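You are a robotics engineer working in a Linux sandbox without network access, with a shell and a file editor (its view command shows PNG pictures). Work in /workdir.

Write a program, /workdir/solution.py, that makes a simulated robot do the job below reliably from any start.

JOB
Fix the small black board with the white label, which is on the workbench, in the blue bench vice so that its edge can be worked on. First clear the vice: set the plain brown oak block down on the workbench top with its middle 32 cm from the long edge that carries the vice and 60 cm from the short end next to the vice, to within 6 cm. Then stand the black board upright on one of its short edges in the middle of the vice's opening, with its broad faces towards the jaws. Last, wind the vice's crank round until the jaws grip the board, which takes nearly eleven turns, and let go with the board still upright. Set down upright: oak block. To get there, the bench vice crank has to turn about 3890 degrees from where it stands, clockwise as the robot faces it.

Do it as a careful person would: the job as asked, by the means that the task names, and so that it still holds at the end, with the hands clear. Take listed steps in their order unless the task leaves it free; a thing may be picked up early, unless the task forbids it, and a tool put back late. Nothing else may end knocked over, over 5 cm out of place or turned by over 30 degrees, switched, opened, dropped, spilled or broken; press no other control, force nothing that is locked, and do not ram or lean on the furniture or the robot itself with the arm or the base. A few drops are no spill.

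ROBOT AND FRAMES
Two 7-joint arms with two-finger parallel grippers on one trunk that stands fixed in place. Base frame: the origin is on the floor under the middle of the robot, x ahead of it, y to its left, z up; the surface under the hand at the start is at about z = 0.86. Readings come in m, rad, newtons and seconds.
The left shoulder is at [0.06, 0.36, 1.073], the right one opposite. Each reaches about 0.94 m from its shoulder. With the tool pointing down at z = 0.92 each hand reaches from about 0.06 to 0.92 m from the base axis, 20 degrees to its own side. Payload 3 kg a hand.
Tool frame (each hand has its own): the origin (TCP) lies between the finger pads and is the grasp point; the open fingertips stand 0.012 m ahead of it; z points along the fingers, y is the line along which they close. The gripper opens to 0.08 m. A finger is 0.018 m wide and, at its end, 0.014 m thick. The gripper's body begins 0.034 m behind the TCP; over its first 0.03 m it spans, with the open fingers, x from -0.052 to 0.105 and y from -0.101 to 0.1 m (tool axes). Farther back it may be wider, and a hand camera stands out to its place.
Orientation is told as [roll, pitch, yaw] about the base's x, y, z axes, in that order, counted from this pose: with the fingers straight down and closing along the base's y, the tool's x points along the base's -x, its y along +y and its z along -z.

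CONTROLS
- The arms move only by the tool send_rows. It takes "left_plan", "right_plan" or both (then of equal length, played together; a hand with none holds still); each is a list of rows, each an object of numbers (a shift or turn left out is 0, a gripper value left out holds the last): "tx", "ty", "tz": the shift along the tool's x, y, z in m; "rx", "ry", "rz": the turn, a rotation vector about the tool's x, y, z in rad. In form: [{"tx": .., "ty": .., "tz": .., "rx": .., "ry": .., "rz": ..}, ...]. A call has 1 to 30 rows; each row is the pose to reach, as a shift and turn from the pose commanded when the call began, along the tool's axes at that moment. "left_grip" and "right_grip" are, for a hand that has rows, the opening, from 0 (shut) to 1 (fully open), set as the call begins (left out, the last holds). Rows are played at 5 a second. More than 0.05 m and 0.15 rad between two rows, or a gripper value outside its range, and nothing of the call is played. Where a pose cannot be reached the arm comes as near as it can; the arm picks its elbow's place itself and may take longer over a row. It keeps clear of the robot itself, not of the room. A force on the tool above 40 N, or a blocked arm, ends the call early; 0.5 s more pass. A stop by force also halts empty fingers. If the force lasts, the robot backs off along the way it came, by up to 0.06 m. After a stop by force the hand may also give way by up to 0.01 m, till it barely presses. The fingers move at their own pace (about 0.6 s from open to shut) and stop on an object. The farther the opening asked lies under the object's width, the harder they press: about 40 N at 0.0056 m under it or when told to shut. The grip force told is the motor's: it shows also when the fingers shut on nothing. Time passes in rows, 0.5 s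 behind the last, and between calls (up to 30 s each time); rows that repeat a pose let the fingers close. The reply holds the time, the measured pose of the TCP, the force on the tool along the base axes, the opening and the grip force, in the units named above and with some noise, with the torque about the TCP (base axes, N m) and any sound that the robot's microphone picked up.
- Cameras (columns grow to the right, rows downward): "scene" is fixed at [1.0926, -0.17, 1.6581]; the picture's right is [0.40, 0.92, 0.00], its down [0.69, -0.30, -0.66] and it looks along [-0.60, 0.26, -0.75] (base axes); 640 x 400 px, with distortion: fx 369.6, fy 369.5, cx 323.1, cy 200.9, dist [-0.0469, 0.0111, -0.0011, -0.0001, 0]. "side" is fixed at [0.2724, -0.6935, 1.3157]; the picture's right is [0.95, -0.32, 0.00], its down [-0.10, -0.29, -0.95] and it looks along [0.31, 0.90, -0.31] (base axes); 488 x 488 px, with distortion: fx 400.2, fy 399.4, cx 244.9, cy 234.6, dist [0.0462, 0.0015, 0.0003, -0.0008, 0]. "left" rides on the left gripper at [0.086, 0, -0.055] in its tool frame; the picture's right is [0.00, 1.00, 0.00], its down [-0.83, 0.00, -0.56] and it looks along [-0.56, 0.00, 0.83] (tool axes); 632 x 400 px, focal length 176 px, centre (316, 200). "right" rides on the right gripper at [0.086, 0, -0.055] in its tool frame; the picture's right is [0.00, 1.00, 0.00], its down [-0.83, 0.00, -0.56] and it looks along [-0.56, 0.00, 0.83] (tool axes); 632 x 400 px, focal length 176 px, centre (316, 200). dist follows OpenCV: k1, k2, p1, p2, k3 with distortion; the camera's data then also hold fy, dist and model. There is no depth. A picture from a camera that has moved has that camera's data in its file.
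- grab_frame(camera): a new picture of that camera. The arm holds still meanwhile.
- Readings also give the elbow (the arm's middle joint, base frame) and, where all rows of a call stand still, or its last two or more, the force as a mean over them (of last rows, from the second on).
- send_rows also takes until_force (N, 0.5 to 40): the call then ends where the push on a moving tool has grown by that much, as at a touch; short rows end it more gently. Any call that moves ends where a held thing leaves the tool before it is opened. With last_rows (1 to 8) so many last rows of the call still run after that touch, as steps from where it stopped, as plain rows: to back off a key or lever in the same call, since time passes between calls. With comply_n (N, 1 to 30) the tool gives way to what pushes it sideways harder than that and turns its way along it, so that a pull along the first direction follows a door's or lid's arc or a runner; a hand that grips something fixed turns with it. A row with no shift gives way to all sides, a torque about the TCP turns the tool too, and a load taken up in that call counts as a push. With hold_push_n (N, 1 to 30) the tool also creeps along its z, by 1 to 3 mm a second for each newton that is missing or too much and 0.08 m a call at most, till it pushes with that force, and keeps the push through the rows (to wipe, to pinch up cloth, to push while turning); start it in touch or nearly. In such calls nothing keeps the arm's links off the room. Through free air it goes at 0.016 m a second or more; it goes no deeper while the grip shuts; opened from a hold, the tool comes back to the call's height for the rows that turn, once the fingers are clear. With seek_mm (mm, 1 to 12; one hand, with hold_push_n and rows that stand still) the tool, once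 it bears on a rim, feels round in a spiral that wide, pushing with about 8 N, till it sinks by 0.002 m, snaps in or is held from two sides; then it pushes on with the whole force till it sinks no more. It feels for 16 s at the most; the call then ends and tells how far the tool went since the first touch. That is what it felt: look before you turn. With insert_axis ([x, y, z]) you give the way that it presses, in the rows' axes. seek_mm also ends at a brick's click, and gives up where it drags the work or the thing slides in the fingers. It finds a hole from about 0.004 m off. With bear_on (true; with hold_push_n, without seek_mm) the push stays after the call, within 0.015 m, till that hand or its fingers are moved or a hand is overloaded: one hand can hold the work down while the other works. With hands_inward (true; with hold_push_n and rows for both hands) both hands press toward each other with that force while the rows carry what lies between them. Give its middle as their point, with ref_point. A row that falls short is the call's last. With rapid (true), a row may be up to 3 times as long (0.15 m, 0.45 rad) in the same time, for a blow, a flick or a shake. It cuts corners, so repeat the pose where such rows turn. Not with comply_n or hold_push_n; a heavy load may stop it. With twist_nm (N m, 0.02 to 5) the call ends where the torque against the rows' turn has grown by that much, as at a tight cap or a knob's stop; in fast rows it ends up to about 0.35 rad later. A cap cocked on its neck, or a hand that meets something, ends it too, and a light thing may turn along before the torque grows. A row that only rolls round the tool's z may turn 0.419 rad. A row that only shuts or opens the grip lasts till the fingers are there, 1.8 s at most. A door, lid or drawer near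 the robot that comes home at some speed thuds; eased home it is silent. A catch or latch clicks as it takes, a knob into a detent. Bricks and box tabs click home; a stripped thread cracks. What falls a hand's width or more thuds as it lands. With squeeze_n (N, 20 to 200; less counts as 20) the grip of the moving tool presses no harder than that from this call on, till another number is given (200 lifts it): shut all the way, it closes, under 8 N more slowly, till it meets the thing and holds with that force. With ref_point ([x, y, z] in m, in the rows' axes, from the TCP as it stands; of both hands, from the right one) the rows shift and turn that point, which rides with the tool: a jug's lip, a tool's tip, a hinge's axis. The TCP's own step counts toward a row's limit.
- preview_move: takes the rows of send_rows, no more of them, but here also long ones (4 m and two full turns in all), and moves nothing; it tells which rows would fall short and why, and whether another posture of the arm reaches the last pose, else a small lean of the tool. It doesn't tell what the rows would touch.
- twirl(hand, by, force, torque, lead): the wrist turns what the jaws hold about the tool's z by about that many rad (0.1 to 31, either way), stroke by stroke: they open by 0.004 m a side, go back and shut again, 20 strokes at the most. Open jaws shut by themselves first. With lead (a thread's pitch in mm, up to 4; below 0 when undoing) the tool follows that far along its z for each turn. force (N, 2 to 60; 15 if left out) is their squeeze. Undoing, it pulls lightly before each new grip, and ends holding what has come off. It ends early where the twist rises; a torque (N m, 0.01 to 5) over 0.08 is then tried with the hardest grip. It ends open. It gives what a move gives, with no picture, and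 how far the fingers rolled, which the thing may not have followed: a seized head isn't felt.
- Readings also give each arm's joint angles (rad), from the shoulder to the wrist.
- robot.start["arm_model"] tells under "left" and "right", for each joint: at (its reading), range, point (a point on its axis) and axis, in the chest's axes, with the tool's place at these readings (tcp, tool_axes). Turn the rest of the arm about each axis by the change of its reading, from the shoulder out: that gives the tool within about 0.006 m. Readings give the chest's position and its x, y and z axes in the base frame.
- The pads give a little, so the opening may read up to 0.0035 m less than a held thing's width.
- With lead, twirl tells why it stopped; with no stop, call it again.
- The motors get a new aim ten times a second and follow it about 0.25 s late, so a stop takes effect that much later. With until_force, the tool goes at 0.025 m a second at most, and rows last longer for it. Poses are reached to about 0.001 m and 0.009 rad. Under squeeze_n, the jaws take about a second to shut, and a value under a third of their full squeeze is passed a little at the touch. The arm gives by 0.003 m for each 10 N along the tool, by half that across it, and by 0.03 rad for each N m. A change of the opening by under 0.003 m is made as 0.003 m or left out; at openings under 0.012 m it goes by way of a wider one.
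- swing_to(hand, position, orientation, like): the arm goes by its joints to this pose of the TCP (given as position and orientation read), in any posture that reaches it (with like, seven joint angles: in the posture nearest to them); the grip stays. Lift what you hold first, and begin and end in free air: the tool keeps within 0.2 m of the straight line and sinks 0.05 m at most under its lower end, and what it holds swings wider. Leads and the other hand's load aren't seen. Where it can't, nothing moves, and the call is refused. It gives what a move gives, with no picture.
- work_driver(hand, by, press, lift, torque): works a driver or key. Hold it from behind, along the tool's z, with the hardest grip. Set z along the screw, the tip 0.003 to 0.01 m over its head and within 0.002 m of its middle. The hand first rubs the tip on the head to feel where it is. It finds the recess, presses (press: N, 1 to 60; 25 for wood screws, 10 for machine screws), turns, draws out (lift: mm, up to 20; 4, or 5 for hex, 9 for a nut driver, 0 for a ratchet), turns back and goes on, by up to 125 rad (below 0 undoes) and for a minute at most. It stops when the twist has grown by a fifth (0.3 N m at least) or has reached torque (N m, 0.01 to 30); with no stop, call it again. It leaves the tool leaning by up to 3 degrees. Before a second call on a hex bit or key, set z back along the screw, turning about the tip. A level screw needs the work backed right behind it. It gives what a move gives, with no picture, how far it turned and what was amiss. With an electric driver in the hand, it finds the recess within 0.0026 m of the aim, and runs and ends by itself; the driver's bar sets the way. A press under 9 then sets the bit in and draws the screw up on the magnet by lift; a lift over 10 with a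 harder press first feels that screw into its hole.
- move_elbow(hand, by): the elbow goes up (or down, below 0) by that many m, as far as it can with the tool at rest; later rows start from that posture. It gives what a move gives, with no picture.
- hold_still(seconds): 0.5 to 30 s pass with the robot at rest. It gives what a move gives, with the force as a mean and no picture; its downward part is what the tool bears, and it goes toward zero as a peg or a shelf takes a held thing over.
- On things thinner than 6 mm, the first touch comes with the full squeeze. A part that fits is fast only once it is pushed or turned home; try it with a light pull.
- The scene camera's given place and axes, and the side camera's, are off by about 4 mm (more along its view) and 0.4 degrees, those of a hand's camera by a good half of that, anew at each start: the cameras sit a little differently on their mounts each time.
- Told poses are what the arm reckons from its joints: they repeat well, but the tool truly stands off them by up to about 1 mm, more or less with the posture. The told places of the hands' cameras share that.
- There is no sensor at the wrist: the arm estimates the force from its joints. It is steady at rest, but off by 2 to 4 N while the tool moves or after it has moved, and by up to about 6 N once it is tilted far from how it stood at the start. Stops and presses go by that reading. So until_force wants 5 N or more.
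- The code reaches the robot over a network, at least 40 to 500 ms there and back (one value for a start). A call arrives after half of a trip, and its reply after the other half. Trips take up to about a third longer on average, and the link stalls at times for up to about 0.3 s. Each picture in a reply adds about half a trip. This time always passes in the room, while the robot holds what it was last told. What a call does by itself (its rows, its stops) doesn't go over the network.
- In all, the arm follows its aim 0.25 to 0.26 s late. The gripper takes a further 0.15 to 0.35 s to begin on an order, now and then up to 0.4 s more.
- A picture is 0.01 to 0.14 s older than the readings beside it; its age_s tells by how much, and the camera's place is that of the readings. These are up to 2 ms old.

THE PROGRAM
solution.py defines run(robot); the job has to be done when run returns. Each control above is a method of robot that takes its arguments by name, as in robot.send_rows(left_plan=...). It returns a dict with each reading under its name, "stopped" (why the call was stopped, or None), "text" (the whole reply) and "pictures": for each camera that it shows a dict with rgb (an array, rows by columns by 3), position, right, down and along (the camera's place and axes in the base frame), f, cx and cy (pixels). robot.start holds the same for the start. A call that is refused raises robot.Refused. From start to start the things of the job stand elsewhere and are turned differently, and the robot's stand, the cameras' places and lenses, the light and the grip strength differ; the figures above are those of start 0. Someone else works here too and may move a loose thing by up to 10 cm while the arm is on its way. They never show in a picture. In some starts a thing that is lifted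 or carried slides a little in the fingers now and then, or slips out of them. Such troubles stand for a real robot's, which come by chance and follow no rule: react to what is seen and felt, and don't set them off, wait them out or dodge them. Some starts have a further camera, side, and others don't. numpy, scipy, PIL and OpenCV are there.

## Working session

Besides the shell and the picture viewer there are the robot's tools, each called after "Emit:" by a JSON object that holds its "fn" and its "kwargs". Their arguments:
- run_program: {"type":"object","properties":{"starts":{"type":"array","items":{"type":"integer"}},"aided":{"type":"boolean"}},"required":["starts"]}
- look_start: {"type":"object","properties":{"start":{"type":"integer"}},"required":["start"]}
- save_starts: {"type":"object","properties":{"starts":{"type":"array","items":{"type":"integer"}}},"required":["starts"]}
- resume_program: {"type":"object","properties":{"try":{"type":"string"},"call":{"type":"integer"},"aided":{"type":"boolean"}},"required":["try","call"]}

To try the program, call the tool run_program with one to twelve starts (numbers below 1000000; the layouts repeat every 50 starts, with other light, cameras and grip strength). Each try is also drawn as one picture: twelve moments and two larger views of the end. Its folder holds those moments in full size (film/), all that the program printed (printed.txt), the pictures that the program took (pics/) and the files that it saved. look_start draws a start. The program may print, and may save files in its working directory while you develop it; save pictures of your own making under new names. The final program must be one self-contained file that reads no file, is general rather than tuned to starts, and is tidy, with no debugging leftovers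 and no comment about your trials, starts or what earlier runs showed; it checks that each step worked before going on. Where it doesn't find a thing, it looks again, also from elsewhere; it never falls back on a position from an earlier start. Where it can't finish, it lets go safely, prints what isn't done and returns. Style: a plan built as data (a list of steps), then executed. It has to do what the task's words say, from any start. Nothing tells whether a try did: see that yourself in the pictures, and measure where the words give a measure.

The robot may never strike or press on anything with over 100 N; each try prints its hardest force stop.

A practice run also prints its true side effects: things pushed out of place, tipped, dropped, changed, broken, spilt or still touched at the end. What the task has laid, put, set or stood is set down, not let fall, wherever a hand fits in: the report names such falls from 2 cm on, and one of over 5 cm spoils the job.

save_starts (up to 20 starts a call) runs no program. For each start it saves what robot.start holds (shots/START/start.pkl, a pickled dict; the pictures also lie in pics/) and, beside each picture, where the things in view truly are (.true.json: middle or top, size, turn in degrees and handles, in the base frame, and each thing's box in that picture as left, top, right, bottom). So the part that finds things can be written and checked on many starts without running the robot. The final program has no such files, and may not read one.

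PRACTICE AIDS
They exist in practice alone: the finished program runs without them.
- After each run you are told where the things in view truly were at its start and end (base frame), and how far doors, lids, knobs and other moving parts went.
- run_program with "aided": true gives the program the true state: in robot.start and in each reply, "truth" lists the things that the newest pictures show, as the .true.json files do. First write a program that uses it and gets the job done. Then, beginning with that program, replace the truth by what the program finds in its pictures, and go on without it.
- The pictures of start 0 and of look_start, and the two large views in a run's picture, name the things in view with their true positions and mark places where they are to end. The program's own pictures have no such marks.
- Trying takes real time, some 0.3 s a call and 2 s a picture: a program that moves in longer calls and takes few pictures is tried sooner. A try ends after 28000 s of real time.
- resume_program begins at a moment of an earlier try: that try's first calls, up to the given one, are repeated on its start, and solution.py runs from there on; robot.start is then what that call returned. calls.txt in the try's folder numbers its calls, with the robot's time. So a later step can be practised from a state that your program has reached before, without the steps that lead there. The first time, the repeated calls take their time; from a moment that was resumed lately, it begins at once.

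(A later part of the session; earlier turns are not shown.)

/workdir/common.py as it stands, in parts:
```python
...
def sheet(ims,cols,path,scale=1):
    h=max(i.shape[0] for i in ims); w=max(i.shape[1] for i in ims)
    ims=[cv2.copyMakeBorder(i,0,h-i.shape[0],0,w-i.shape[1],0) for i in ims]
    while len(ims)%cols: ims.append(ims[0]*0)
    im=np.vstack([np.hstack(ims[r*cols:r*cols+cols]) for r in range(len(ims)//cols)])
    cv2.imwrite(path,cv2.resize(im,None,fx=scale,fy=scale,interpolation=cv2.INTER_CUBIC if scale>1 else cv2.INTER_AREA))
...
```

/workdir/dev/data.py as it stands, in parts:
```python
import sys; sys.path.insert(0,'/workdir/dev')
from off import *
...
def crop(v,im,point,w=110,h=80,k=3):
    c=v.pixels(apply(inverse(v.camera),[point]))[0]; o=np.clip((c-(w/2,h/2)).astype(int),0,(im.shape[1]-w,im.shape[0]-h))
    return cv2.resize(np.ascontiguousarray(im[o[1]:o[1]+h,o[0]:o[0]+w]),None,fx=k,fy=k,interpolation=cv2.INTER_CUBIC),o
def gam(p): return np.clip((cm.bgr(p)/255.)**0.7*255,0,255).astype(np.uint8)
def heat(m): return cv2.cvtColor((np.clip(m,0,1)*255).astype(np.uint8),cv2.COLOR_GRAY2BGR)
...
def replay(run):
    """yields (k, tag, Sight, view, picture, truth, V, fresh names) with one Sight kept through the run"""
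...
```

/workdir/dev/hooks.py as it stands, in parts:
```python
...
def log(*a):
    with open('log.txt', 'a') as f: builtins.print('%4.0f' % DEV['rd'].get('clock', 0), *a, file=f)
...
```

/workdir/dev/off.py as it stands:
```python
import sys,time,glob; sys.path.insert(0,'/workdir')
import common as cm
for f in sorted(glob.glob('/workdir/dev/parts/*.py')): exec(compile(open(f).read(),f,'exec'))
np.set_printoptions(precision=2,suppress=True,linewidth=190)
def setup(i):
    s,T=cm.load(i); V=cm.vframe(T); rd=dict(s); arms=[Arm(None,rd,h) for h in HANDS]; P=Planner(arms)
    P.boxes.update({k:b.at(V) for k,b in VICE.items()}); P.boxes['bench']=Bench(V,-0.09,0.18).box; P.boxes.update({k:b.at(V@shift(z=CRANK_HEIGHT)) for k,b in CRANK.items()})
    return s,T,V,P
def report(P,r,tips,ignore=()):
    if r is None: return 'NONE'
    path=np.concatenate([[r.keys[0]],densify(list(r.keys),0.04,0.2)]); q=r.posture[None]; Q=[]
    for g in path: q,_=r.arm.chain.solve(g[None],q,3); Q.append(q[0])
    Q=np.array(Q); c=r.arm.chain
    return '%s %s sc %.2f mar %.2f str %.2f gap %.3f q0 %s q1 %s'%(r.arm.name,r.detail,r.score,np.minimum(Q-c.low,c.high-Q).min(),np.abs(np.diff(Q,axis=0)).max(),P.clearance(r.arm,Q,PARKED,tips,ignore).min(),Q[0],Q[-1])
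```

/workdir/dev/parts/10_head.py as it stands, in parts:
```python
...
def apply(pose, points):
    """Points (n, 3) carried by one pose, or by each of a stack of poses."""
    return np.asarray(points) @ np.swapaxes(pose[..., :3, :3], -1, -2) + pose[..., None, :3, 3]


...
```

Emit:
{"fn": "run_program", "kwargs": {"starts": [18,19,20,21], "aided": true}}

```text
start 18: the program ran to its end; ended at 675 s after 298 calls; force stops 0; side effects: sample was dropped, not set down; picture: runs/012_start18/film.png
truly, at the start (base frame, m): oak block for the vice middle [0.59, 0.22, 1.01], turned 0.0 degrees; assembly bench middle [0.82, -0.65, 0.43], turned 0.0 degrees; finish sample middle [0.795, -0.074, 0.868], turned -136.0 degrees; vice throat top [0.59, 0.22, 0.93], turned 0.0 degrees; bench vice crank middle [0.428, 0.176, 0.9], turned to 0.0 degrees (shut 0.0, open 4680.0); bench vice moving jaw middle [0.529, 0.22, 0.939], slid to 0.0 (shut 0.0, open 0.078); drawer side with dowels first dowel middle [0.59, -0.36, 0.901], slid to 0.0 (shut 0.0, open 0.016)
truly, at the end (base frame, m): oak block for the vice middle [0.82, -0.202, 0.89], turned 179.0 degrees; assembly bench middle [0.82, -0.65, 0.43], turned 0.0 degrees; finish sample middle [0.591, 0.22, 0.98], turned 90.0 degrees; vice throat top [0.59, 0.22, 0.93], turned 0.0 degrees; bench vice crank middle [0.428, 0.176, 0.9], turned to 0.0 degrees (shut 0.0, open 4680.0); bench vice moving jaw middle [0.529, 0.22, 0.939], slid to 0.0 (shut 0.0, open 0.078)
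truly, parts that move: bench vice crank turns from 0 (shut) to 4680 (open) degrees: 0 at the start, 0 to 0 on the way, 0 at the end; bench vice moving jaw slides from 0 (shut) to 78 (open) mm: 0 at the start, 0 to 0 on the way, 0 at the end; drawer side with dowels first dowel slides from 0 (shut) to 16 (open) mm: 0 at the start, 0 to 0 on the way, 0 at the end; drawer side with dowels second dowel slides from 0 (shut) to 16 (open) mm: 0 at the start, 0 to 0 on the way, 0 at the end; first bar clamp spindle slides from 0 (shut) to 20 (open) mm: 0 at the start, 0 to 0 on the way, 0 at the end; first bar clamp sliding jaw slides from 0 (shut) to 160 (open) mm: -0 at the start, -0 to -0 on the way, -0 at the end; first bar clamp screw handle turns from 0 (shut) to 2880 (open) degrees: 0 at the start, 0 to 0 on the way, 0 at the end; batten with started nails third nail slides from 0 (shut) to 20 (open) mm: 0 at the start, 0 to 0 on the way, 0 at the end
The board stands gripped in the vice, an

start 19: the program ran to its end; ended at 5500 s after 2291 calls; force stops 0; side effects: vice block tipped; vice block is still touched; vice block was dropped, not set down; picture: runs/012_start19/film.png
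truly, at the start (base frame, m): oak block for the vice middle [0.59, 0.22, 1.01], turned 0.0 degrees; assembly bench middle [0.82, -0.65, 0.43], turned 0.0 degrees; finish sample middle [0.892, 0.095, 0.868], turned -162.0 degrees; vice throat top [0.59, 0.22, 0.93], turned 0.0 degrees; bench vice crank middle [0.428, 0.176, 0.9], turned to 0.0 degrees (shut 0.0, open 4680.0); bench vice moving jaw middle [0.529, 0.22, 0.939], slid to 0.0 (shut 0.0, open 0.078); drawer side with dowels first dowel middle [0.59, -0.36, 0.901], slid to 0.0 (shut 0.0, open 0.016); drawer side with dowels second dowel middle [0.71, -0.36, 0.901], slid to 0.0 (shut 0.0, open 0.016); drawer side with dowels middle [0.65, -0.36, 0.875], turned 0.0 degrees
truly, at the end (base frame, m): oak block for the vice middle [0.086, -0.065, 0.19], turned 21.0 degrees; assembly bench middle [0.82, -0.65, 0.43], turned 0.0 degrees; finish sample middle [0.892, 0.095, 0.868], turned -162.0 degrees; vice throat top [0.59, 0.22, 0.93], turned 0.0 degrees; bench vice crank middle [0.428, 0.176, 0.9], turned to 0.0 degrees (shut 0.0, open 4680.0); bench vice moving jaw middle [0.529, 0.22, 0.939], slid to 0.0 (shut 0.0, open 0.078)
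truly, parts that move: bench vice crank turns from 0 (shut) to 4680 (open) degrees: 0 at the start, 0 to 0 on the way, 0 at the end; bench vice moving jaw slides from 0 (shut) to 78 (open) mm: 0 at the start, 0 to 0 on the way, 0 at the end; drawer side with dowels first dowel slides from 0 (shut) to 16 (open) mm: 0 at the start, 0 to 0 on the way, 0 at the end; drawer side with dowels second dowel slides from 0 (shut) to 16 (open) mm: 0 at the start, 0 to 0 on the way, 0 at the end; batten with started nails first nail slides from 0 (shut) to 20 (open) mm: 0 at the start, 0 to 0 on the way, 0 at the end; batten with started nails second nail slides from 0 (shut) to 20 (open) mm: 0 at the start, 0 to 0 on the way, 0 at the end; first bar clamp spindle slides from 0 (shut) to 20 (open) mm: 0 at the start, 0 to 0 on the way, 0 at the end; first bar clamp sliding jaw slides from 0 (shut) to 160 (open) mm: -0 at the start, -0 to -0 on the way, -0 at the end
Not done: set the oak block down at its place; sta

start 20: the program ran to its end; ended at 2334 s after 970 calls; force stops 0; side effects: vice block tipped; picture: runs/012_start20/film.png
truly, at the start (base frame, m): oak block for the vice middle [0.59, 0.22, 1.01], turned 0.0 degrees; assembly bench middle [0.82, -0.65, 0.43], turned 0.0 degrees; finish sample middle [0.902, 0.105, 0.868], turned -162.0 degrees; vice throat top [0.59, 0.22, 0.93], turned 0.0 degrees; bench vice crank middle [0.428, 0.176, 0.9], turned to 0.0 degrees (shut 0.0, open 4680.0); bench vice moving jaw middle [0.529, 0.22, 0.939], slid to 0.0 (shut 0.0, open 0.078); drawer side with dowels first dowel middle [0.59, -0.36, 0.901], slid to 0.0 (shut 0.0, open 0.016); drawer side with dowels second dowel middle [0.71, -0.36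, 0.901], slid to 0.0 (shut 0.0, open 0.016); drawer side with dowels middle [0.65, -0.36, 0.875], turned 0.0 degrees
truly, at the end (base frame, m): 
truly, parts that move: bench vice crank turns from 0 (shut) to 4680 (open) degrees: 0 at the start, 0 to 0 on the way, 0 at the end; bench vice moving jaw slides from 0 (shut) to 78 (open) mm: 0 at the start, 0 to 0 on the way, 0 at the end; drawer side with dowels first dowel slides from 0 (shut) to 16 (open) mm: 0 at the start, 0 to 0 on the way, 0 at the end; drawer side with dowels second dowel slides from 0 (shut) to 16 (open) mm: 0 at the start, 0 to 0 on the way, 0 at the end; batten with started nails first nail slides from 0 (shut) to 20 (open) mm: 0 at the start, 0 to 0 on the way, 0 at the end; batten with started nails second nail slides from 0 (shut) to 20 (open) mm: 0 at the start, 0 to 0 on the way, 0 at the end; batten with started nails third nail slides from 0 (shut) to 20 (open) mm: 0 at the start, 0 to 0 on the way, 0 at the end; first bar clamp spindle slides from 0 (shut) to 20 (open) mm: 0 at the start, 0 to 0 on the way, 0 at the end
Not done: stand the black board in the vice

start 21: the program ran to its end; ended at 688 s after 329 calls; force stops 0; side effects: none; picture: runs/012_start21/film.png
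truly, at the start (base frame, m): oak block for the vice middle [0.573, -0.261, 1.01], turned -45.0 degrees; assembly bench middle [0.121, -1.039, 0.43], turned -45.0 degrees; finish sample middle [0.619, -0.48, 0.868], turned 134.0 degrees; vice throat top [0.573, -0.261, 0.93], turned -45.0 degrees; bench vice crank middle [0.427, -0.178, 0.9], turned to 0.0 degrees (shut 0.0, open 4680.0); bench vice moving jaw middle [0.53, -0.218, 0.939], slid to 0.0 (shut 0.0, open 0.078); drawer side with dowels first dowel middle [0.163, -0.672, 0.901], slid to 0.0 (shut 0.0, open 0.016); drawer side with dowels second dowel middle [0.248, -0.757, 0.901], slid to 0.0 (shut 0.0, open 0.016); drawer side with dowels middle [0.205, -0.714, 0.875], turned -45.0 degrees
truly, at the end (base frame, m): oak block for the vice middle [0.432, -0.718, 0.89], turned 44.0 degrees; assembly bench middle [0.121, -1.039, 0.43], turned -45.0 degrees; finish sample middle [0.572, -0.26, 0.98], turned 45.0 degrees; vice throat top [0.573, -0.261, 0.93], turned -45.0 degrees; bench vice crank middle [0.427, -0.178, 0.9], turned to 0.0 degrees (shut 0.0, open 4680.0); bench vice moving jaw middle [0.53, -0.218, 0.939], slid to 0.0 (shut 0.0, open 0.078)
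truly, parts that move: bench vice crank turns from 0 (shut) to 4680 (open) degrees: 0 at the start, 0 to 0 on the way, 0 at the end; bench vice moving jaw slides from 0 (shut) to 78 (open) mm: 0 at the start, 0 to 0 on the way, 0 at the end; drawer side with dowels first dowel slides from 0 (shut) to 16 (open) mm: 0 at the start, 0 to 0 on the way, 0 at the end; drawer side with dowels second dowel slides from 0 (shut) to 16 (open) mm: 0 at the start, 0 to 0 on the way, 0 at the end; batten with started nails third nail slides from 0 (shut) to 20 (open) mm: 0 at the start, 0 to 0 on the way, 0 at the end; batten with started nails second nail slides from 0 (shut) to 20 (open) mm: 0 at the start, 0 to 0 on the way, 0 at the end; batten with started nails first nail slides from 0 (shut) to 20 (open) mm: 0 at the start, 0 to 0 on the way, 0 at the end; first bar clamp spindle slides from 0 (shut) to 20 (open) mm: 0 at the start, 0 to 0 on the way, 0 at the end
The board stands gripped in the vice, an
```

```bash
cd /workdir && cat > lg.sh <<'EOF'
#!/bin/bash
sed 's/np.float64//g; s/array//g; s/  */ /g; s/\[ /[/g; s/ \]/]/g; s/\.\([] ,]\)/\1/g; s/\(\.[0-9]\)\([] ,]\)/\2/g; s/ up / u/; s/ fit / f/; s/| truth /T/; s/route //; s/score //' runs/$1/log.txt | grep -v 'Step:\| vice \| bench \| stroke \|   stop\|view/\|injected' | cut -c1-${W:-120} | sed -n "${2:-1},${3:-200}p"
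EOF
echo == 19; ./lg.sh 012_start19 3 22; echo == 20; ./lg.sh 012_start20 3 62
```

```text
== 19
 11 find1 g3 bla [301 -127 8] u[0 0 1] f0.74 T[302 -125 8] tilt 0 err 2 dyaw -0.3
 11 carry/carry right 0.18 (([228, -424, 30]), 0)
 37 check g4 oak [1 0 150] u[0 0 1] f0.65 T[0 0 150] tilt 0 err 1 dyaw -0.6
 50 DROP oak block [22 -61 201]
 52 stop right [22 -61 201] 0.0801 ['heard: thud']
 71 find1 g5 oak [-61 193 30] u[0 0 1] f0.29 T[-504 -285 -670] tilt 90 err 956 BIG
 75 find2 g6 oak [-55 175 50] u[1 0 0] f0.30 T[-504 -285 -670] tilt 90 err 965 BIG
 80 find3 g7 oak [-60 193 30] u[0 0 1] f0.33 T[-504 -285 -670] tilt 90 err 956 BIG
 89 find1 g8 oak [132 186 22] u[0 1 0] f0.15 T[-504 -285 -670] tilt 90 err 1052 BIG
 103 find2 g9 oak NONE T[-504 -285 -670] tilt 90
 115 find3 g10 oak NONE T[-504 -285 -670] tilt 90
 123 find1 g11 oak NONE T[-504 -285 -670] tilt 90
 128 find2 g12 oak NONE T[-504 -285 -670] tilt 90
 134 find3 g13 oak [40 191 50] u[1 -0 0] f0.15 T[-504 -285 -670] tilt 90 err 1021 BIG
 148 find1 g14 oak NONE T[-504 -285 -670] tilt 90
 151 find2 g15 oak NONE T[-504 -285 -670] tilt 90
 156 find3 g16 oak NONE T[-504 -285 -670] tilt 90
 163 find1 g17 oak [-9 14 142] u[0 1 0] f0.21 T[-504 -285 -670] tilt 90 err 997 BIG
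 166 find2 g18 oak [-0 -801 22] u[0 1 0] f0.00 T[-504 -285 -670] tilt 90 err 999 BIG
 180 find3 g19 oak [4 67 92] u[0 1 0] f0.17 T[-504 -285 -670] tilt 90 err 981 BIG
== 20
 11 find1 g3 bla [309 -116 8] u[0 0 1] f0.67 T[312 -115 8] tilt 0 err 3 dyaw 0.3
 11 carry/carry right 0.18 (([227, -423, 30]), -1)
 35 check g4 oak [3 -1 150] u[0 0 1] f0.67 T[0 0 150] tilt 0 err 3 dyaw -0.9
 48 DROP oak block [27 -77 200]
 68 find1 g5 oak [-7 -275 22] u[0 1 0] f0.73 T[-8 -277 22] tilt 90 err 1 
 82 find2 g6 oak [-6 -277 22] u[0 1 0] f0.71 T[-8 -277 22] tilt 90 err 1 
 82 carry/carry right 0.05 (([107, -302, 50]), 26)
 88 check g7 oak [-7 -277 22] u[-0 1 -0] f0.69 T[-8 -277 22] tilt 90 err 1 
 106 set down 0 mm above
 110 check g8 oak [107 -303 50] u[1 0 0] f0.83 T[107 -303 50] tilt 90 err 0 
 110 carry/carry right -0.01 (([227, -423, 30]), 75)
 127 check g9 oak [107 -304 50] u[1 0 0] f0.76 T[107 -303 50] tilt 90 err 1 
 138 DROP oak block [98 -320 151]
 151 find1 g10 oak [-11 -252 22] u[-0 1 0] f0.69 T[-12 -251 22] tilt 90 err 2 
 154 find2 g11 oak [-11 -252 22] u[0 1 0] f0.72 T[-12 -251 22] tilt 90 err 1 
 154 carry/carry right 0.04 (([63, -252, 50]), 13)
 160 check g12 oak [-11 -251 22] u[-0 1 -0] f0.69 T[-12 -251 22] tilt 90 err 1 
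 177 set down 0 mm above
 181 check g13 oak [63 -252 50] u[1 0 0] f0.85 T[63 -252 50] tilt 90 err 1 
 181 carry/carry right -0.02 (([227, -423, 30]), 75)
 200 check g14 oak [63 -252 50] u[1 -0 0] f0.78 T[63 -252 50] tilt 90 err 0 
 218 set down -0 mm above
 222 check g15 oak [227 -422 30] u[0 0 1] f0.60 T[227 -422 30] tilt 180 (old) err 0 
 222 slide/stand_board left 0.01 [[[276, -159, 8], [243, -203, 8]], 5.93, 0.44, 0.02]
 243 check g16 bla [312 -115 8] u[0 0 1] f0.61 T[312 -115 8] tilt 0 (old) err 0 dyaw -1.6
 257 check g17 bla [250 -194 8] u[0 -0 1] f0.60 T[312 -115 8] tilt 0 (old) err 100 BIG dyaw -20.8
 257 carry/carry right -0.42 (([-1, 0, 120]), -177)
 269 check g18 bla [253 -194 8] u[0 -0 1] f0.80 T[312 -115 8] tilt 0 (old) err 99 BIG dyaw -20.8
 288 DROP black board [-3 -17 224]
 310 find1 g19 bla [7 -14 120] u[1 0 0] f0.36 T[312 -115 8] tilt 0 (old) err 340 BIG dyaw -23.7
 314 find2 g20 bla [422 -51 50] u[1 0 0] f0.44 T[312 -115 8] tilt 0 (old) err 134 BIG dyaw 37.0
 319 find3 g21 bla [445 -59 24] u[-0.29 -0.14 -0.95] f0.46 T[312 -115 8] tilt 0 (old) err 146 BIG dyaw -18.6
 328 find1 g22 bla [309 -668 8] u[0 0 1] f0.41 T[312 -115 8] tilt 0 (old) err 553 BIG dyaw -75.1
 339 find2 g23 bla [447 -669 8] u[0 0 1] f0.31 T[312 -115 8] tilt 0 (old) err 570 BIG dyaw 27.1
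 344 find3 g24 bla [453 -664 8] u[0 0 1] f0.43 T[312 -115 8] tilt 0 (old) err 567 BIG dyaw 26.9
 360 find1 g25 bla [397 -44 50] u[1 0 0] f0.48 T[312 -115 8] tilt 0 (old) err 118 BIG dyaw -87.5
 364 find2 g26 bla NONE T[312 -115 8] tilt 0 (old)
 370 find3 g27 bla [440 -54 30] u[0.29 0.24 -0.92] f0.45 T[312 -115 8] tilt 0 (old) err 143 BIG dyaw 4.9
 382 find1 g28 bla [318 -661 8] u[0 0 1] f0.36 T[312 -115 8] tilt 0 (old) err 546 BIG dyaw -51.2
 386 find2 g29 bla [446 -665 8] u[0 0 1] f0.33 T[312 -115 8] tilt 0 (old) err 566 BIG dyaw 43.3
 391 find3 g30 bla [305 -643 35] u[0 1 0] f0.15 T[312 -115 8] tilt 0 (old) err 529 BIG dyaw -16.9
 398 find1 g31 bla [34 107 50] u[1 0 0] f0.66 T[312 -115 8] tilt 0 (old) err 358 BIG dyaw -16.1
 409 find2 g32 bla [7 -14 120] u[1 -0 0] f0.07 T[312 -115 8] tilt 0 (old) err 339 BIG dyaw -20.6
 414 find3 g33 bla [-99 21 175] u[0 0.35 -0.63] f0.12 T[312 -115 8] tilt 0 (old) err 464 BIG dyaw 88.7
 422 find1 g34 bla [12 -17 120] u[1 0 0] f0.72 T[312 -115 8] tilt 0 (old) err 334 BIG dyaw -15.6
 426 find2 g35 bla [408 -57 50] u[1 0 0] f0.37 T[312 -115 8] tilt 0 (old) err 119 BIG dyaw 42.0
 431 find3 g36 bla [5 -15 120] u[1 -0 0] f0.38 T[312 -115 8] tilt 0 (old) err 341 BIG dyaw -15.1
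 431 Trouble: the black board is nowhere to be seen
 438 find1 g37 bla [6 -14 120] u[1 -0 0] f0.28 T[312 -115 8] tilt 0 (old) err 341 BIG dyaw -18.0
 441 find2 g38 bla [408 -53 50] u[1 0 0] f0.41 T[312 -115 8] tilt 0 (old) err 122 BIG dyaw -58.8
 446 find3 g39 bla [431 -42 41] u[0.25 0 0.35] f0.47 T[312 -115 8] tilt 0 (old) err 144 BIG dyaw -8.8
 453 find1 g40 bla [126 -600 8] u[0 0 1] f0.34 T[312 -115 8] tilt 0 (old) err 519 BIG dyaw -18.4
 464 find2 g41 bla [311 -669 8] u[0 0 1] f0.45 T[312 -115 8] tilt 0 (old) err 554 BIG dyaw -74.6
 469 find3 g42 bla [425 -640 27] u[0 0.15 0] f0.66 T[312 -115 8] tilt 0 (old) err 538 BIG dyaw -28.2
 469 Trouble: no arm has a clear way to the black board
 479 find1 g43 bla [306 -640 35] u[-0 1 0] f0.33 T[312 -115 8] tilt 0 (old) err 526 BIG dyaw 4.4
 482 find2 g44 bla [306 -641 35] u[0 1 0] f0.15 T[312 -115 8] tilt 0 (old) err 527 BIG dyaw 3.4
 486 find3 g45 bla [420 -669 31] u[-0 -0.26 0.92] f0.48 T[312 -115 8] tilt 0 (old) err 565 BIG dyaw -81.2
 486 Trouble: no arm has a clear way to the black board
 494 find1 g46 bla [284 -642 50] u[1 0 0] f0.32 T[312 -115 8] tilt 0 (old) err 530 BIG dyaw -77.8
```

```bash
cd /workdir && echo == 18; ./lg.sh 012_start18 3 200 | grep -v 'check \|set down' | cut -c1-105; echo == 21; ./lg.sh 012_start21 3 200 | grep -v 'check \|set down' | cut -c1-105; cat > dev/sheet.py <<'EOF'
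import sys; sys.path.insert(0,'/workdir/dev')
from data import *
# sheet.py thing run:k:x,y,z ...
thing={'b':'black board','o':'oak block'}[sys.argv[1]]; row=[]
want=[a.split(':') for a in sys.argv[2:]]
for run in dict.fromkeys(w[0] for w in want):
    ks={int(k):w[2] for w in want if w[0]==run for k in w[1].split(',')}
    for k,tag,S,v,p,T,V,fresh in replay(run):
        if k in ks:
            pt=apply(V,[np.array(eval(ks[k]))/1000])[0]
            im,o=crop(v,gam(p),pt,120,120,2); h,_=crop(v,heat(v.likeness[thing]),pt,120,120,2); cv2.putText(im,str(k),(3,15),0,.5,(0,0,255),1); row.append(np.vstack([im,h]))
        if k>=max(ks): break
while len(row)%6: row.append(row[0]*0)
cv2.imwrite('/workdir/v/a.png',np.vstack([np.hstack(row[i:i+6]) for i in range(0,len(row),6)]))
EOF
python dev/sheet.py b 012_start20:19,20,21,31,32,33,34,36,37:7,-14,120 012_start20:25,27:410,-50,30 012_start20:42:425,-640,27
```

```text
== 18
 11 find1 g3 bla [205 -294 8] u[0 0 1] f0.83 T[205 -294 8] tilt 0 err 0 dyaw -0.3
 11 carry/carry right 0.18 (([230, -422, 30]), 0)
 51 DROP oak block [14 -68 196]
 72 find1 g5 oak [-12 -205 30] u[0 0 1] f0.80 T[-13 -206 30] tilt 180 err 0 
 72 carry/carry right 0.19 (([230, -422, 30]), -27)
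 110 DROP oak block [-12 -205 125]
 131 find1 g7 oak [74 -272 22] u[-0 1 0] f0.77 T[74 -272 22] tilt 90 err 0 
 135 find2 g8 oak [73 -270 22] u[-0 1 0] f0.73 T[74 -272 22] tilt 90 err 1 
 135 carry/carry right -0.14 (([20, -202, 50]), 70)
 157 CHECKFAIL g9 oak [62 -263 22] u[-0 1 -0] f0.00 T[2 -251 22] tilt 90 err 61 BIG
 157 Trouble: the oak block does not show where it was
 161 find1 g10 oak [2 -250 22] u[-0 1 0] f0.78 T[2 -251 22] tilt 90 err 0 
 164 find2 g11 oak [2 -250 22] u[-0 1 0] f0.76 T[2 -251 22] tilt 90 err 0 
 164 carry/carry left 0.07 (([20, -402, 50]), 8)
 205 carry/carry right -0.44 (([230, -422, 30]), -179)
 255 slide/stand_board right 0.17 [[[202, -273, 8], [200, -252, 8]], 4.89, 0.26, 0]
 284 CHECKFAIL g17 bla [195 -266 7] u[0 -0 1] f0.16 T[204 -271 8] tilt 0 err 9 BIG dyaw 17.6
 286 CHECKFAIL g18 bla [195 -265 7] u[0 -0 1] f0.25 T[204 -271 8] tilt 0 err 10 BIG dyaw 17.0
 296 CHECKFAIL g19 bla [199 -270 7] u[0 -0 1] f0.35 T[204 -271 8] tilt 0 err 4 dyaw 17.0
 306 find1 g20 bla [205 -271 8] u[0 0 1] f0.85 T[204 -271 8] tilt 0 err 1 dyaw -0.7
 306 slide/stand_board right 0.14 [[[225, -262, 8], [245, -252, 8]], 5.24, 0.44, 0]
 331 CHECKFAIL g22 bla [236 -259 7] u[0 -0 1] f0.51 T[238 -258 8] tilt 0 err 1 dyaw -1.3
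 334 CHECKFAIL g23 bla [237 -258 7] u[0 -0 1] f0.83 T[238 -258 8] tilt 0 err 0 dyaw -0.1
 342 CHECKFAIL g24 bla [235 -259 7] u[0 -0 1] f0.63 T[238 -258 8] tilt 0 err 2 dyaw 0.2
 346 find1 g25 bla [237 -257 8] u[0 0 1] f0.64 T[238 -258 8] tilt 0 err 0 dyaw 0.6
 346 carry/carry right -0.42 (([2, -0, 120]), 116)
 378 DROP black board [30 -92 225]
 379 stop right [30 -91 225] 0.0795 ['heard: thud']
 398 find1 g27 bla [83 -189 8] u[0 0 1] f0.66 T[84 -190 8] tilt 180 err 1 
 398 slide/stand_board left 0.25 [[[51, -196, 8], [20, -202, 8]], 4.19, 0, 0]
 421 carry/carry right -0.10 (([2, -0, 120]), 25)
 450 DROP black board [36 -135 195]
 451 stop right [36 -135 195] 0.0795 ['heard: thud']
 471 find1 g31 bla [75 -151 8] u[0 0 1] f0.70 T[12 -129 168] tilt 144 (old) err 173 BIG
 471 carry/carry right -0.15 (([2, -0, 120]), 68)
 502 DROP black board [6 -22 227]
 524 find1 g33 bla [99 -194 8] u[0 0 1] f0.75 T[100 -194 8] tilt 180 err 0 
 524 slide/stand_board left 0.24 [[[60, -273, 8], [20, -352, 8]], 0, 0, 0]
 550 carry/carry right -0.08 (([2, -0, 120]), -1)
 581 DROP black board [19 -142 197]
 583 stop right [19 -142 197] 0.0795 ['heard: thud']
 603 find1 g37 bla [110 -139 8] u[0 0 1] f0.72 T[110 -139 8] tilt 180 err 0 
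 603 slide/stand_board left 0.16 [[[65, -171, 8], [20, -202, 8]], 1, 0, 0]
 629 carry/carry right -0.10 (([2, -0, 120]), 25)
 663 held g41 ('CHANGE', ([-1, -0 , -1]), ([-0 , 0, 0])) ('err', ([1, 0, -1]), 90, 90) 0.0694 35.4
 675 The board stands gripped in the vice, and the oak block is at its place.
== 21
 11 find1 g3 bla [187 -121 8] u[0 0 1] f0.80 T[187 -122 8] tilt 0 err 0 dyaw -0.1
 11 carry/carry right 0.23 (([223, -423, 30]), -1)
 30 DROP oak block [19 -51 201]
 42 find1 g5 oak [-3 -198 22] u[-0 1 0] f0.77 T[-3 -198 22] tilt 90 err 0 
 46 find2 g6 oak [-3 -198 22] u[-0 1 0] f0.75 T[-3 -198 22] tilt 90 err 0 
 46 carry/carry right -0.50 (([103, -402, 50]), 50)
 73 carry/carry right 0.22 (([193, -403, 50]), 1)
 103 carry/carry right 0.05 (([223, -423, 30]), -1)
 122 DROP oak block [180 -414 153]
 136 find1 g12 oak [186 -461 50] u[1 -0 0] f0.46 T[186 -463 50] tilt 90 err 1 
 139 find2 g13 oak [186 -462 50] u[1 0 0] f0.54 T[186 -463 50] tilt 90 err 1 
 145 find3 g14 oak [186 -462 50] u[1 0 0] f0.56 T[186 -463 50] tilt 90 err 1 
 145 carry/carry right -0.54 (([223, -423, 30]), 216)
 182 carry/carry right -0.15 (([-1, -0, 120]), 0)
 190 CHECKFAIL g17 bla [180 -111 8] u[0 0 1] f0.00 T[128 -159 8] tilt 0 err 71 BIG dyaw -16.2
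 190 Trouble: the black board does not show where it was
 192 find1 g18 bla [128 -157 8] u[0 0 1] f0.78 T[128 -159 8] tilt 0 err 1 dyaw -0.1
 192 carry/carry right -0.09 (([-1, -0, 120]), 0)
 209 DROP black board [19 -70 228]
 211 stop right [20 -70 228] 0.08 ['heard: thud']
 223 find1 g20 bla [70 -246 8] u[0 0 1] f0.83 T[70 -247 8] tilt 0 err 1 dyaw -1.3
 223 carry/carry right -0.18 (([-1, -0, 120]), -80)
 242 DROP black board [2 -62 221]
 256 find1 g22 bla [136 -98 8] u[0 0 1] f0.82 T[132 -98 19] tilt 10 err 11 BIG
 256 slide/stand_board right 0.05 [[[152, -152, 8], [152, -152, 8]], 0, 0.26, 0.02]
 270 CHECKFAIL g23 bla [127 -87 8] u[0 0 1] f0.31 T[132 -98 19] tilt 10 err 16 BIG
 270 Trouble: the black board does not show where it was
 275 find1 g24 bla [134 -98 8] u[0 0 1] f0.66 T[132 -98 19] tilt 10 err 11 BIG
 275 slide/stand_board right 0.03 [[[152, -152, 8], [152, -152, 8]], 1.75, 0.44, 0]
 290 CHECKFAIL g25 bla [129 -98 8] u[0 0 1] f0.29 T[132 -98 19] tilt 10 err 11 BIG
 303 CHECKFAIL g26 bla [169 -155 22] u[0 0 1] f0.00 T[145 -140 8] tilt 0 err 31 BIG dyaw -88.2
 306 CHECKFAIL g27 bla [145 -155 22] u[0 0 1] f0.00 T[145 -140 8] tilt 0 err 20 BIG dyaw -26.0
 310 CHECKFAIL g28 bla [147 -137 22] u[0 0 1] f0.00 T[145 -140 8] tilt 0 err 14 BIG dyaw -20.3
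 313 find1 g29 bla [145 -140 8] u[0 0 1] f0.71 T[145 -140 8] tilt 0 err 0 dyaw 0.6
 313 slide/stand_board right 0.22 [[[152, -152, 8], [152, -152, 8]], 0, 0, 0]
 336 CHECKFAIL g31 bla [152 -146 8] u[0 0 1] f0.66 T[152 -146 8] tilt 0 err 0 dyaw 0.1
 338 CHECKFAIL g32 bla [153 -145 8] u[0 0 1] f0.76 T[152 -146 8] tilt 0 err 1 dyaw -0.1
 342 CHECKFAIL g33 bla [153 -146 8] u[0 0 1] f0.76 T[152 -146 8] tilt 0 err 1 dyaw 0.4
 345 find1 g34 bla [152 -145 8] u[0 0 1] f0.66 T[152 -146 8] tilt 0 err 0 dyaw 0.7
 345 slide/stand_board right 0.22 [[[152, -149, 8], [152, -152, 8]], 1.05, 0, 0]
 368 carry/carry right -0.15 (([-1, -0, 120]), -22)
 388 DROP black board [56 -49 227]
 400 find1 g38 bla [420 -103 50] u[1 0 0] f0.56 T[-7 -50 128] tilt 0 err 437 BIG dyaw -55.6
 404 find2 g39 bla [306 -671 8] u[0 0 1] f0.74 T[-7 -50 128] tilt 0 err 705 BIG dyaw -55.0
 404 slide/stand_board right -0.05 [[[317, -563, 8], [328, -455, 8]], 4.54, 0, 0]
 415 CHECKFAIL g40 bla [314 -640 8] u[0 0 1] f0.04 T[-7 -50 128] tilt 0 err 682 BIG dyaw -39.3
 415 Trouble: the black board does not show where it was
 418 find1 g41 bla [128 -578 8] u[0 0 1] f0.47 T[-7 -50 128] tilt 0 err 557 BIG dyaw -82.9
 423 find2 g42 bla [128 -576 8] u[0 0 1] f0.34 T[-7 -50 128] tilt 0 err 555 BIG dyaw -83.8
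 428 find3 g43 bla [141 -578 8] u[0 0 1] f0.25 T[-7 -50 128] tilt 0 err 560 BIG dyaw -83.0
 436 find1 g44 bla [303 -673 8] u[0 0 1] f0.48 T[-7 -50 128] tilt 0 err 705 BIG dyaw -61.6
 441 find2 g45 bla [120 -594 8] u[0 0 1] f0.25 T[-7 -50 128] tilt 0 err 571 BIG dyaw 6.2
 446 find3 g46 bla [112 -593 8] u[0 0 1] f0.30 T[-7 -50 128] tilt 0 err 568 BIG dyaw 6.7
 454 find1 g47 bla [416 -102 50] u[1 0 0] f0.49 T[-7 -50 128] tilt 0 err 433 BIG dyaw -40.4
 457 find2 g48 bla [443 -666 8] u[0 0 1] f0.46 T[-7 -50 128] tilt 0 err 772 BIG dyaw 57.7
 461 find3 g49 bla [438 -105 35] u[0 1 0] f0.31 T[-7 -50 128] tilt 0 err 458 BIG dyaw 24.3
 470 find1 g50 bla [279 -623 50] u[1 -0 0] f0.48 T[-7 -50 128] tilt 0 err 645 BIG dyaw -79.7
 474 find2 g51 bla [131 -582 8] u[0 0 1] f0.26 T[-7 -50 128] tilt 0 err 561 BIG dyaw -83.0
 479 find3 g52 bla [131 -580 8] u[0 0 1] f0.30 T[-7 -50 128] tilt 0 err 560 BIG dyaw -82.7
 487 find1 g53 bla [-5 -49 128] u[0 0 1] f0.43 T[-7 -50 128] tilt 0 err 1 dyaw -0.3
 489 find2 g54 bla [397 -112 50] u[1 0 0] f0.45 T[-7 -50 128] tilt 0 err 416 BIG dyaw 70.0
 494 find3 g55 bla [420 -103 50] u[1 0 0] f0.37 T[-7 -50 128] tilt 0 err 437 BIG dyaw -34.9
 501 find1 g56 bla [-7 -49 128] u[0 0 1] f0.77 T[-7 -50 128] tilt 0 err 1 dyaw 0.1
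 501 carry/carry right -0.21 (([-1, -0, 120]), 6)
 517 DROP black board [-26 -44 194]
 531 find1 g58 bla [22 -68 50] u[1 0 0] f0.48 T[-4 -47 128] tilt 0 err 85 BIG dyaw 60.6
 534 find2 g59 bla [0 -605 8] u[0 0 1] f0.52 T[-4 -47 128] tilt 0 err 570 BIG dyaw 7.8
 538 find3 g60 bla [308 -672 8] u[0 0 1] f0.59 T[-4 -47 128] tilt 0 err 709 BIG dyaw -55.5
 538 slide/stand_board right -0.07 [[[318, -564, 8], [328, -455, 8]], 4.19, 0, 0]
 554 CHECKFAIL g61 bla [303 -658 8] u[0 0 1] f0.03 T[-4 -47 128] tilt 0 err 695 BIG dyaw -49.5
 554 Trouble: the black board does not show where it was
 557 find1 g62 bla [288 -637 50] u[1 0 0] f0.45 T[-4 -47 128] tilt 0 err 664 BIG dyaw -40.9
 560 find2 g63 bla [128 -576 8] u[0 0 1] f0.42 T[-4 -47 128] tilt 0 err 558 BIG dyaw -82.1
 565 find3 g64 bla [432 -669 42] u[0.57 0.39 0.72] f0.50 T[-4 -47 128] tilt 0 err 765 BIG dyaw -58.9
 565 Trouble: no arm has a clear way to the black board
 573 find1 g65 bla [289 -637 50] u[1 0 0] f0.39 T[-4 -47 128] tilt 0 err 664 BIG dyaw -32.0
 576 find2 g66 bla [428 -656 35] u[-0 1 0] f0.25 T[-4 -47 128] tilt 0 err 752 BIG dyaw 64.9
 580 find3 g67 bla [428 -655 35] u[0 1 0] f0.22 T[-4 -47 128] tilt 0 err 752 BIG dyaw 65.0
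 588 find1 g68 bla [303 -672 8] u[0 0 1] f0.52 T[-4 -47 128] tilt 0 err 707 BIG dyaw -60.4
 592 find2 g69 bla [456 -660 8] u[0 0 1] f0.26 T[-4 -47 128] tilt 0 err 776 BIG dyaw 56.4
 597 find3 g70 bla [435 -655 24] u[-0.27 -0.24 -0.93] f0.39 T[-4 -47 128] tilt 0 err 757 BIG dyaw 48.0
 606 find1 g71 bla [447 -120 8] u[0 0 1] f0.49 T[-4 -47 128] tilt 0 err 474 BIG dyaw 7.6
 609 find2 g72 bla [441 -111 35] u[0 1 0] f0.43 T[-4 -47 128] tilt 0 err 460 BIG dyaw 9.5
 612 find3 g73 bla [440 -108 35] u[-0 1 0] f0.32 T[-4 -47 128] tilt 0 err 458 BIG dyaw 29.5
 621 find1 g74 bla [424 -125 35] u[-0 1 0] f0.45 T[-4 -47 128] tilt 0 err 445 BIG dyaw 10.6
 624 find2 g75 bla [439 -110 35] u[0 1 0] f0.39 T[-4 -47 128] tilt 0 err 458 BIG dyaw 7.9
 629 find3 g76 bla [440 -112 21] u[-0.03 -0.57 0.82] f0.42 T[-4 -47 128] tilt 0 err 462 BIG dyaw 6.6
 638 find1 g77 bla [-3 -47 128] u[0 0 1] f0.55 T[-4 -47 128] tilt 0 err 1 dyaw -0.5
 641 find2 g78 bla [396 -113 50] u[1 0 0] f0.43 T[-4 -47 128] tilt 0 err 414 BIG dyaw 70.1
 646 find3 g79 bla [-3 -47 128] u[0 0 1] f0.35 T[-4 -47 128] tilt 0 err 1 dyaw -0.3
 653 find1 g80 bla [-4 -46 128] u[0 0 1] f0.75 T[-4 -47 128] tilt 0 err 0 dyaw -0.3
 653 carry/carry right -0.19 (([-1, -0, 120]), 7)
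 671 held g82 same ('err', ([0 , -0, 2]), 90, 90) 0.0697 39.1
 681 CHECKFAIL g83 bla [-1 1 120] u[1 0 -0] f0.30 T[-1 -0 120] tilt 90 err 1 
 685 CHECKFAIL g84 bla [-3 -0 120] u[1 0 -0] f0.15 T[-1 -0 120] tilt 90 err 1 
 688 The board stands gripped in the vice, and the oak block is at its place.
```

View /workdir/v/a.png

```text
read_image /workdir/v/a.png failed: ret.returncode=1, ret.stderr=b'convert: the picture is 1440x6240 pixels; each side may be at most 4096\n'
```

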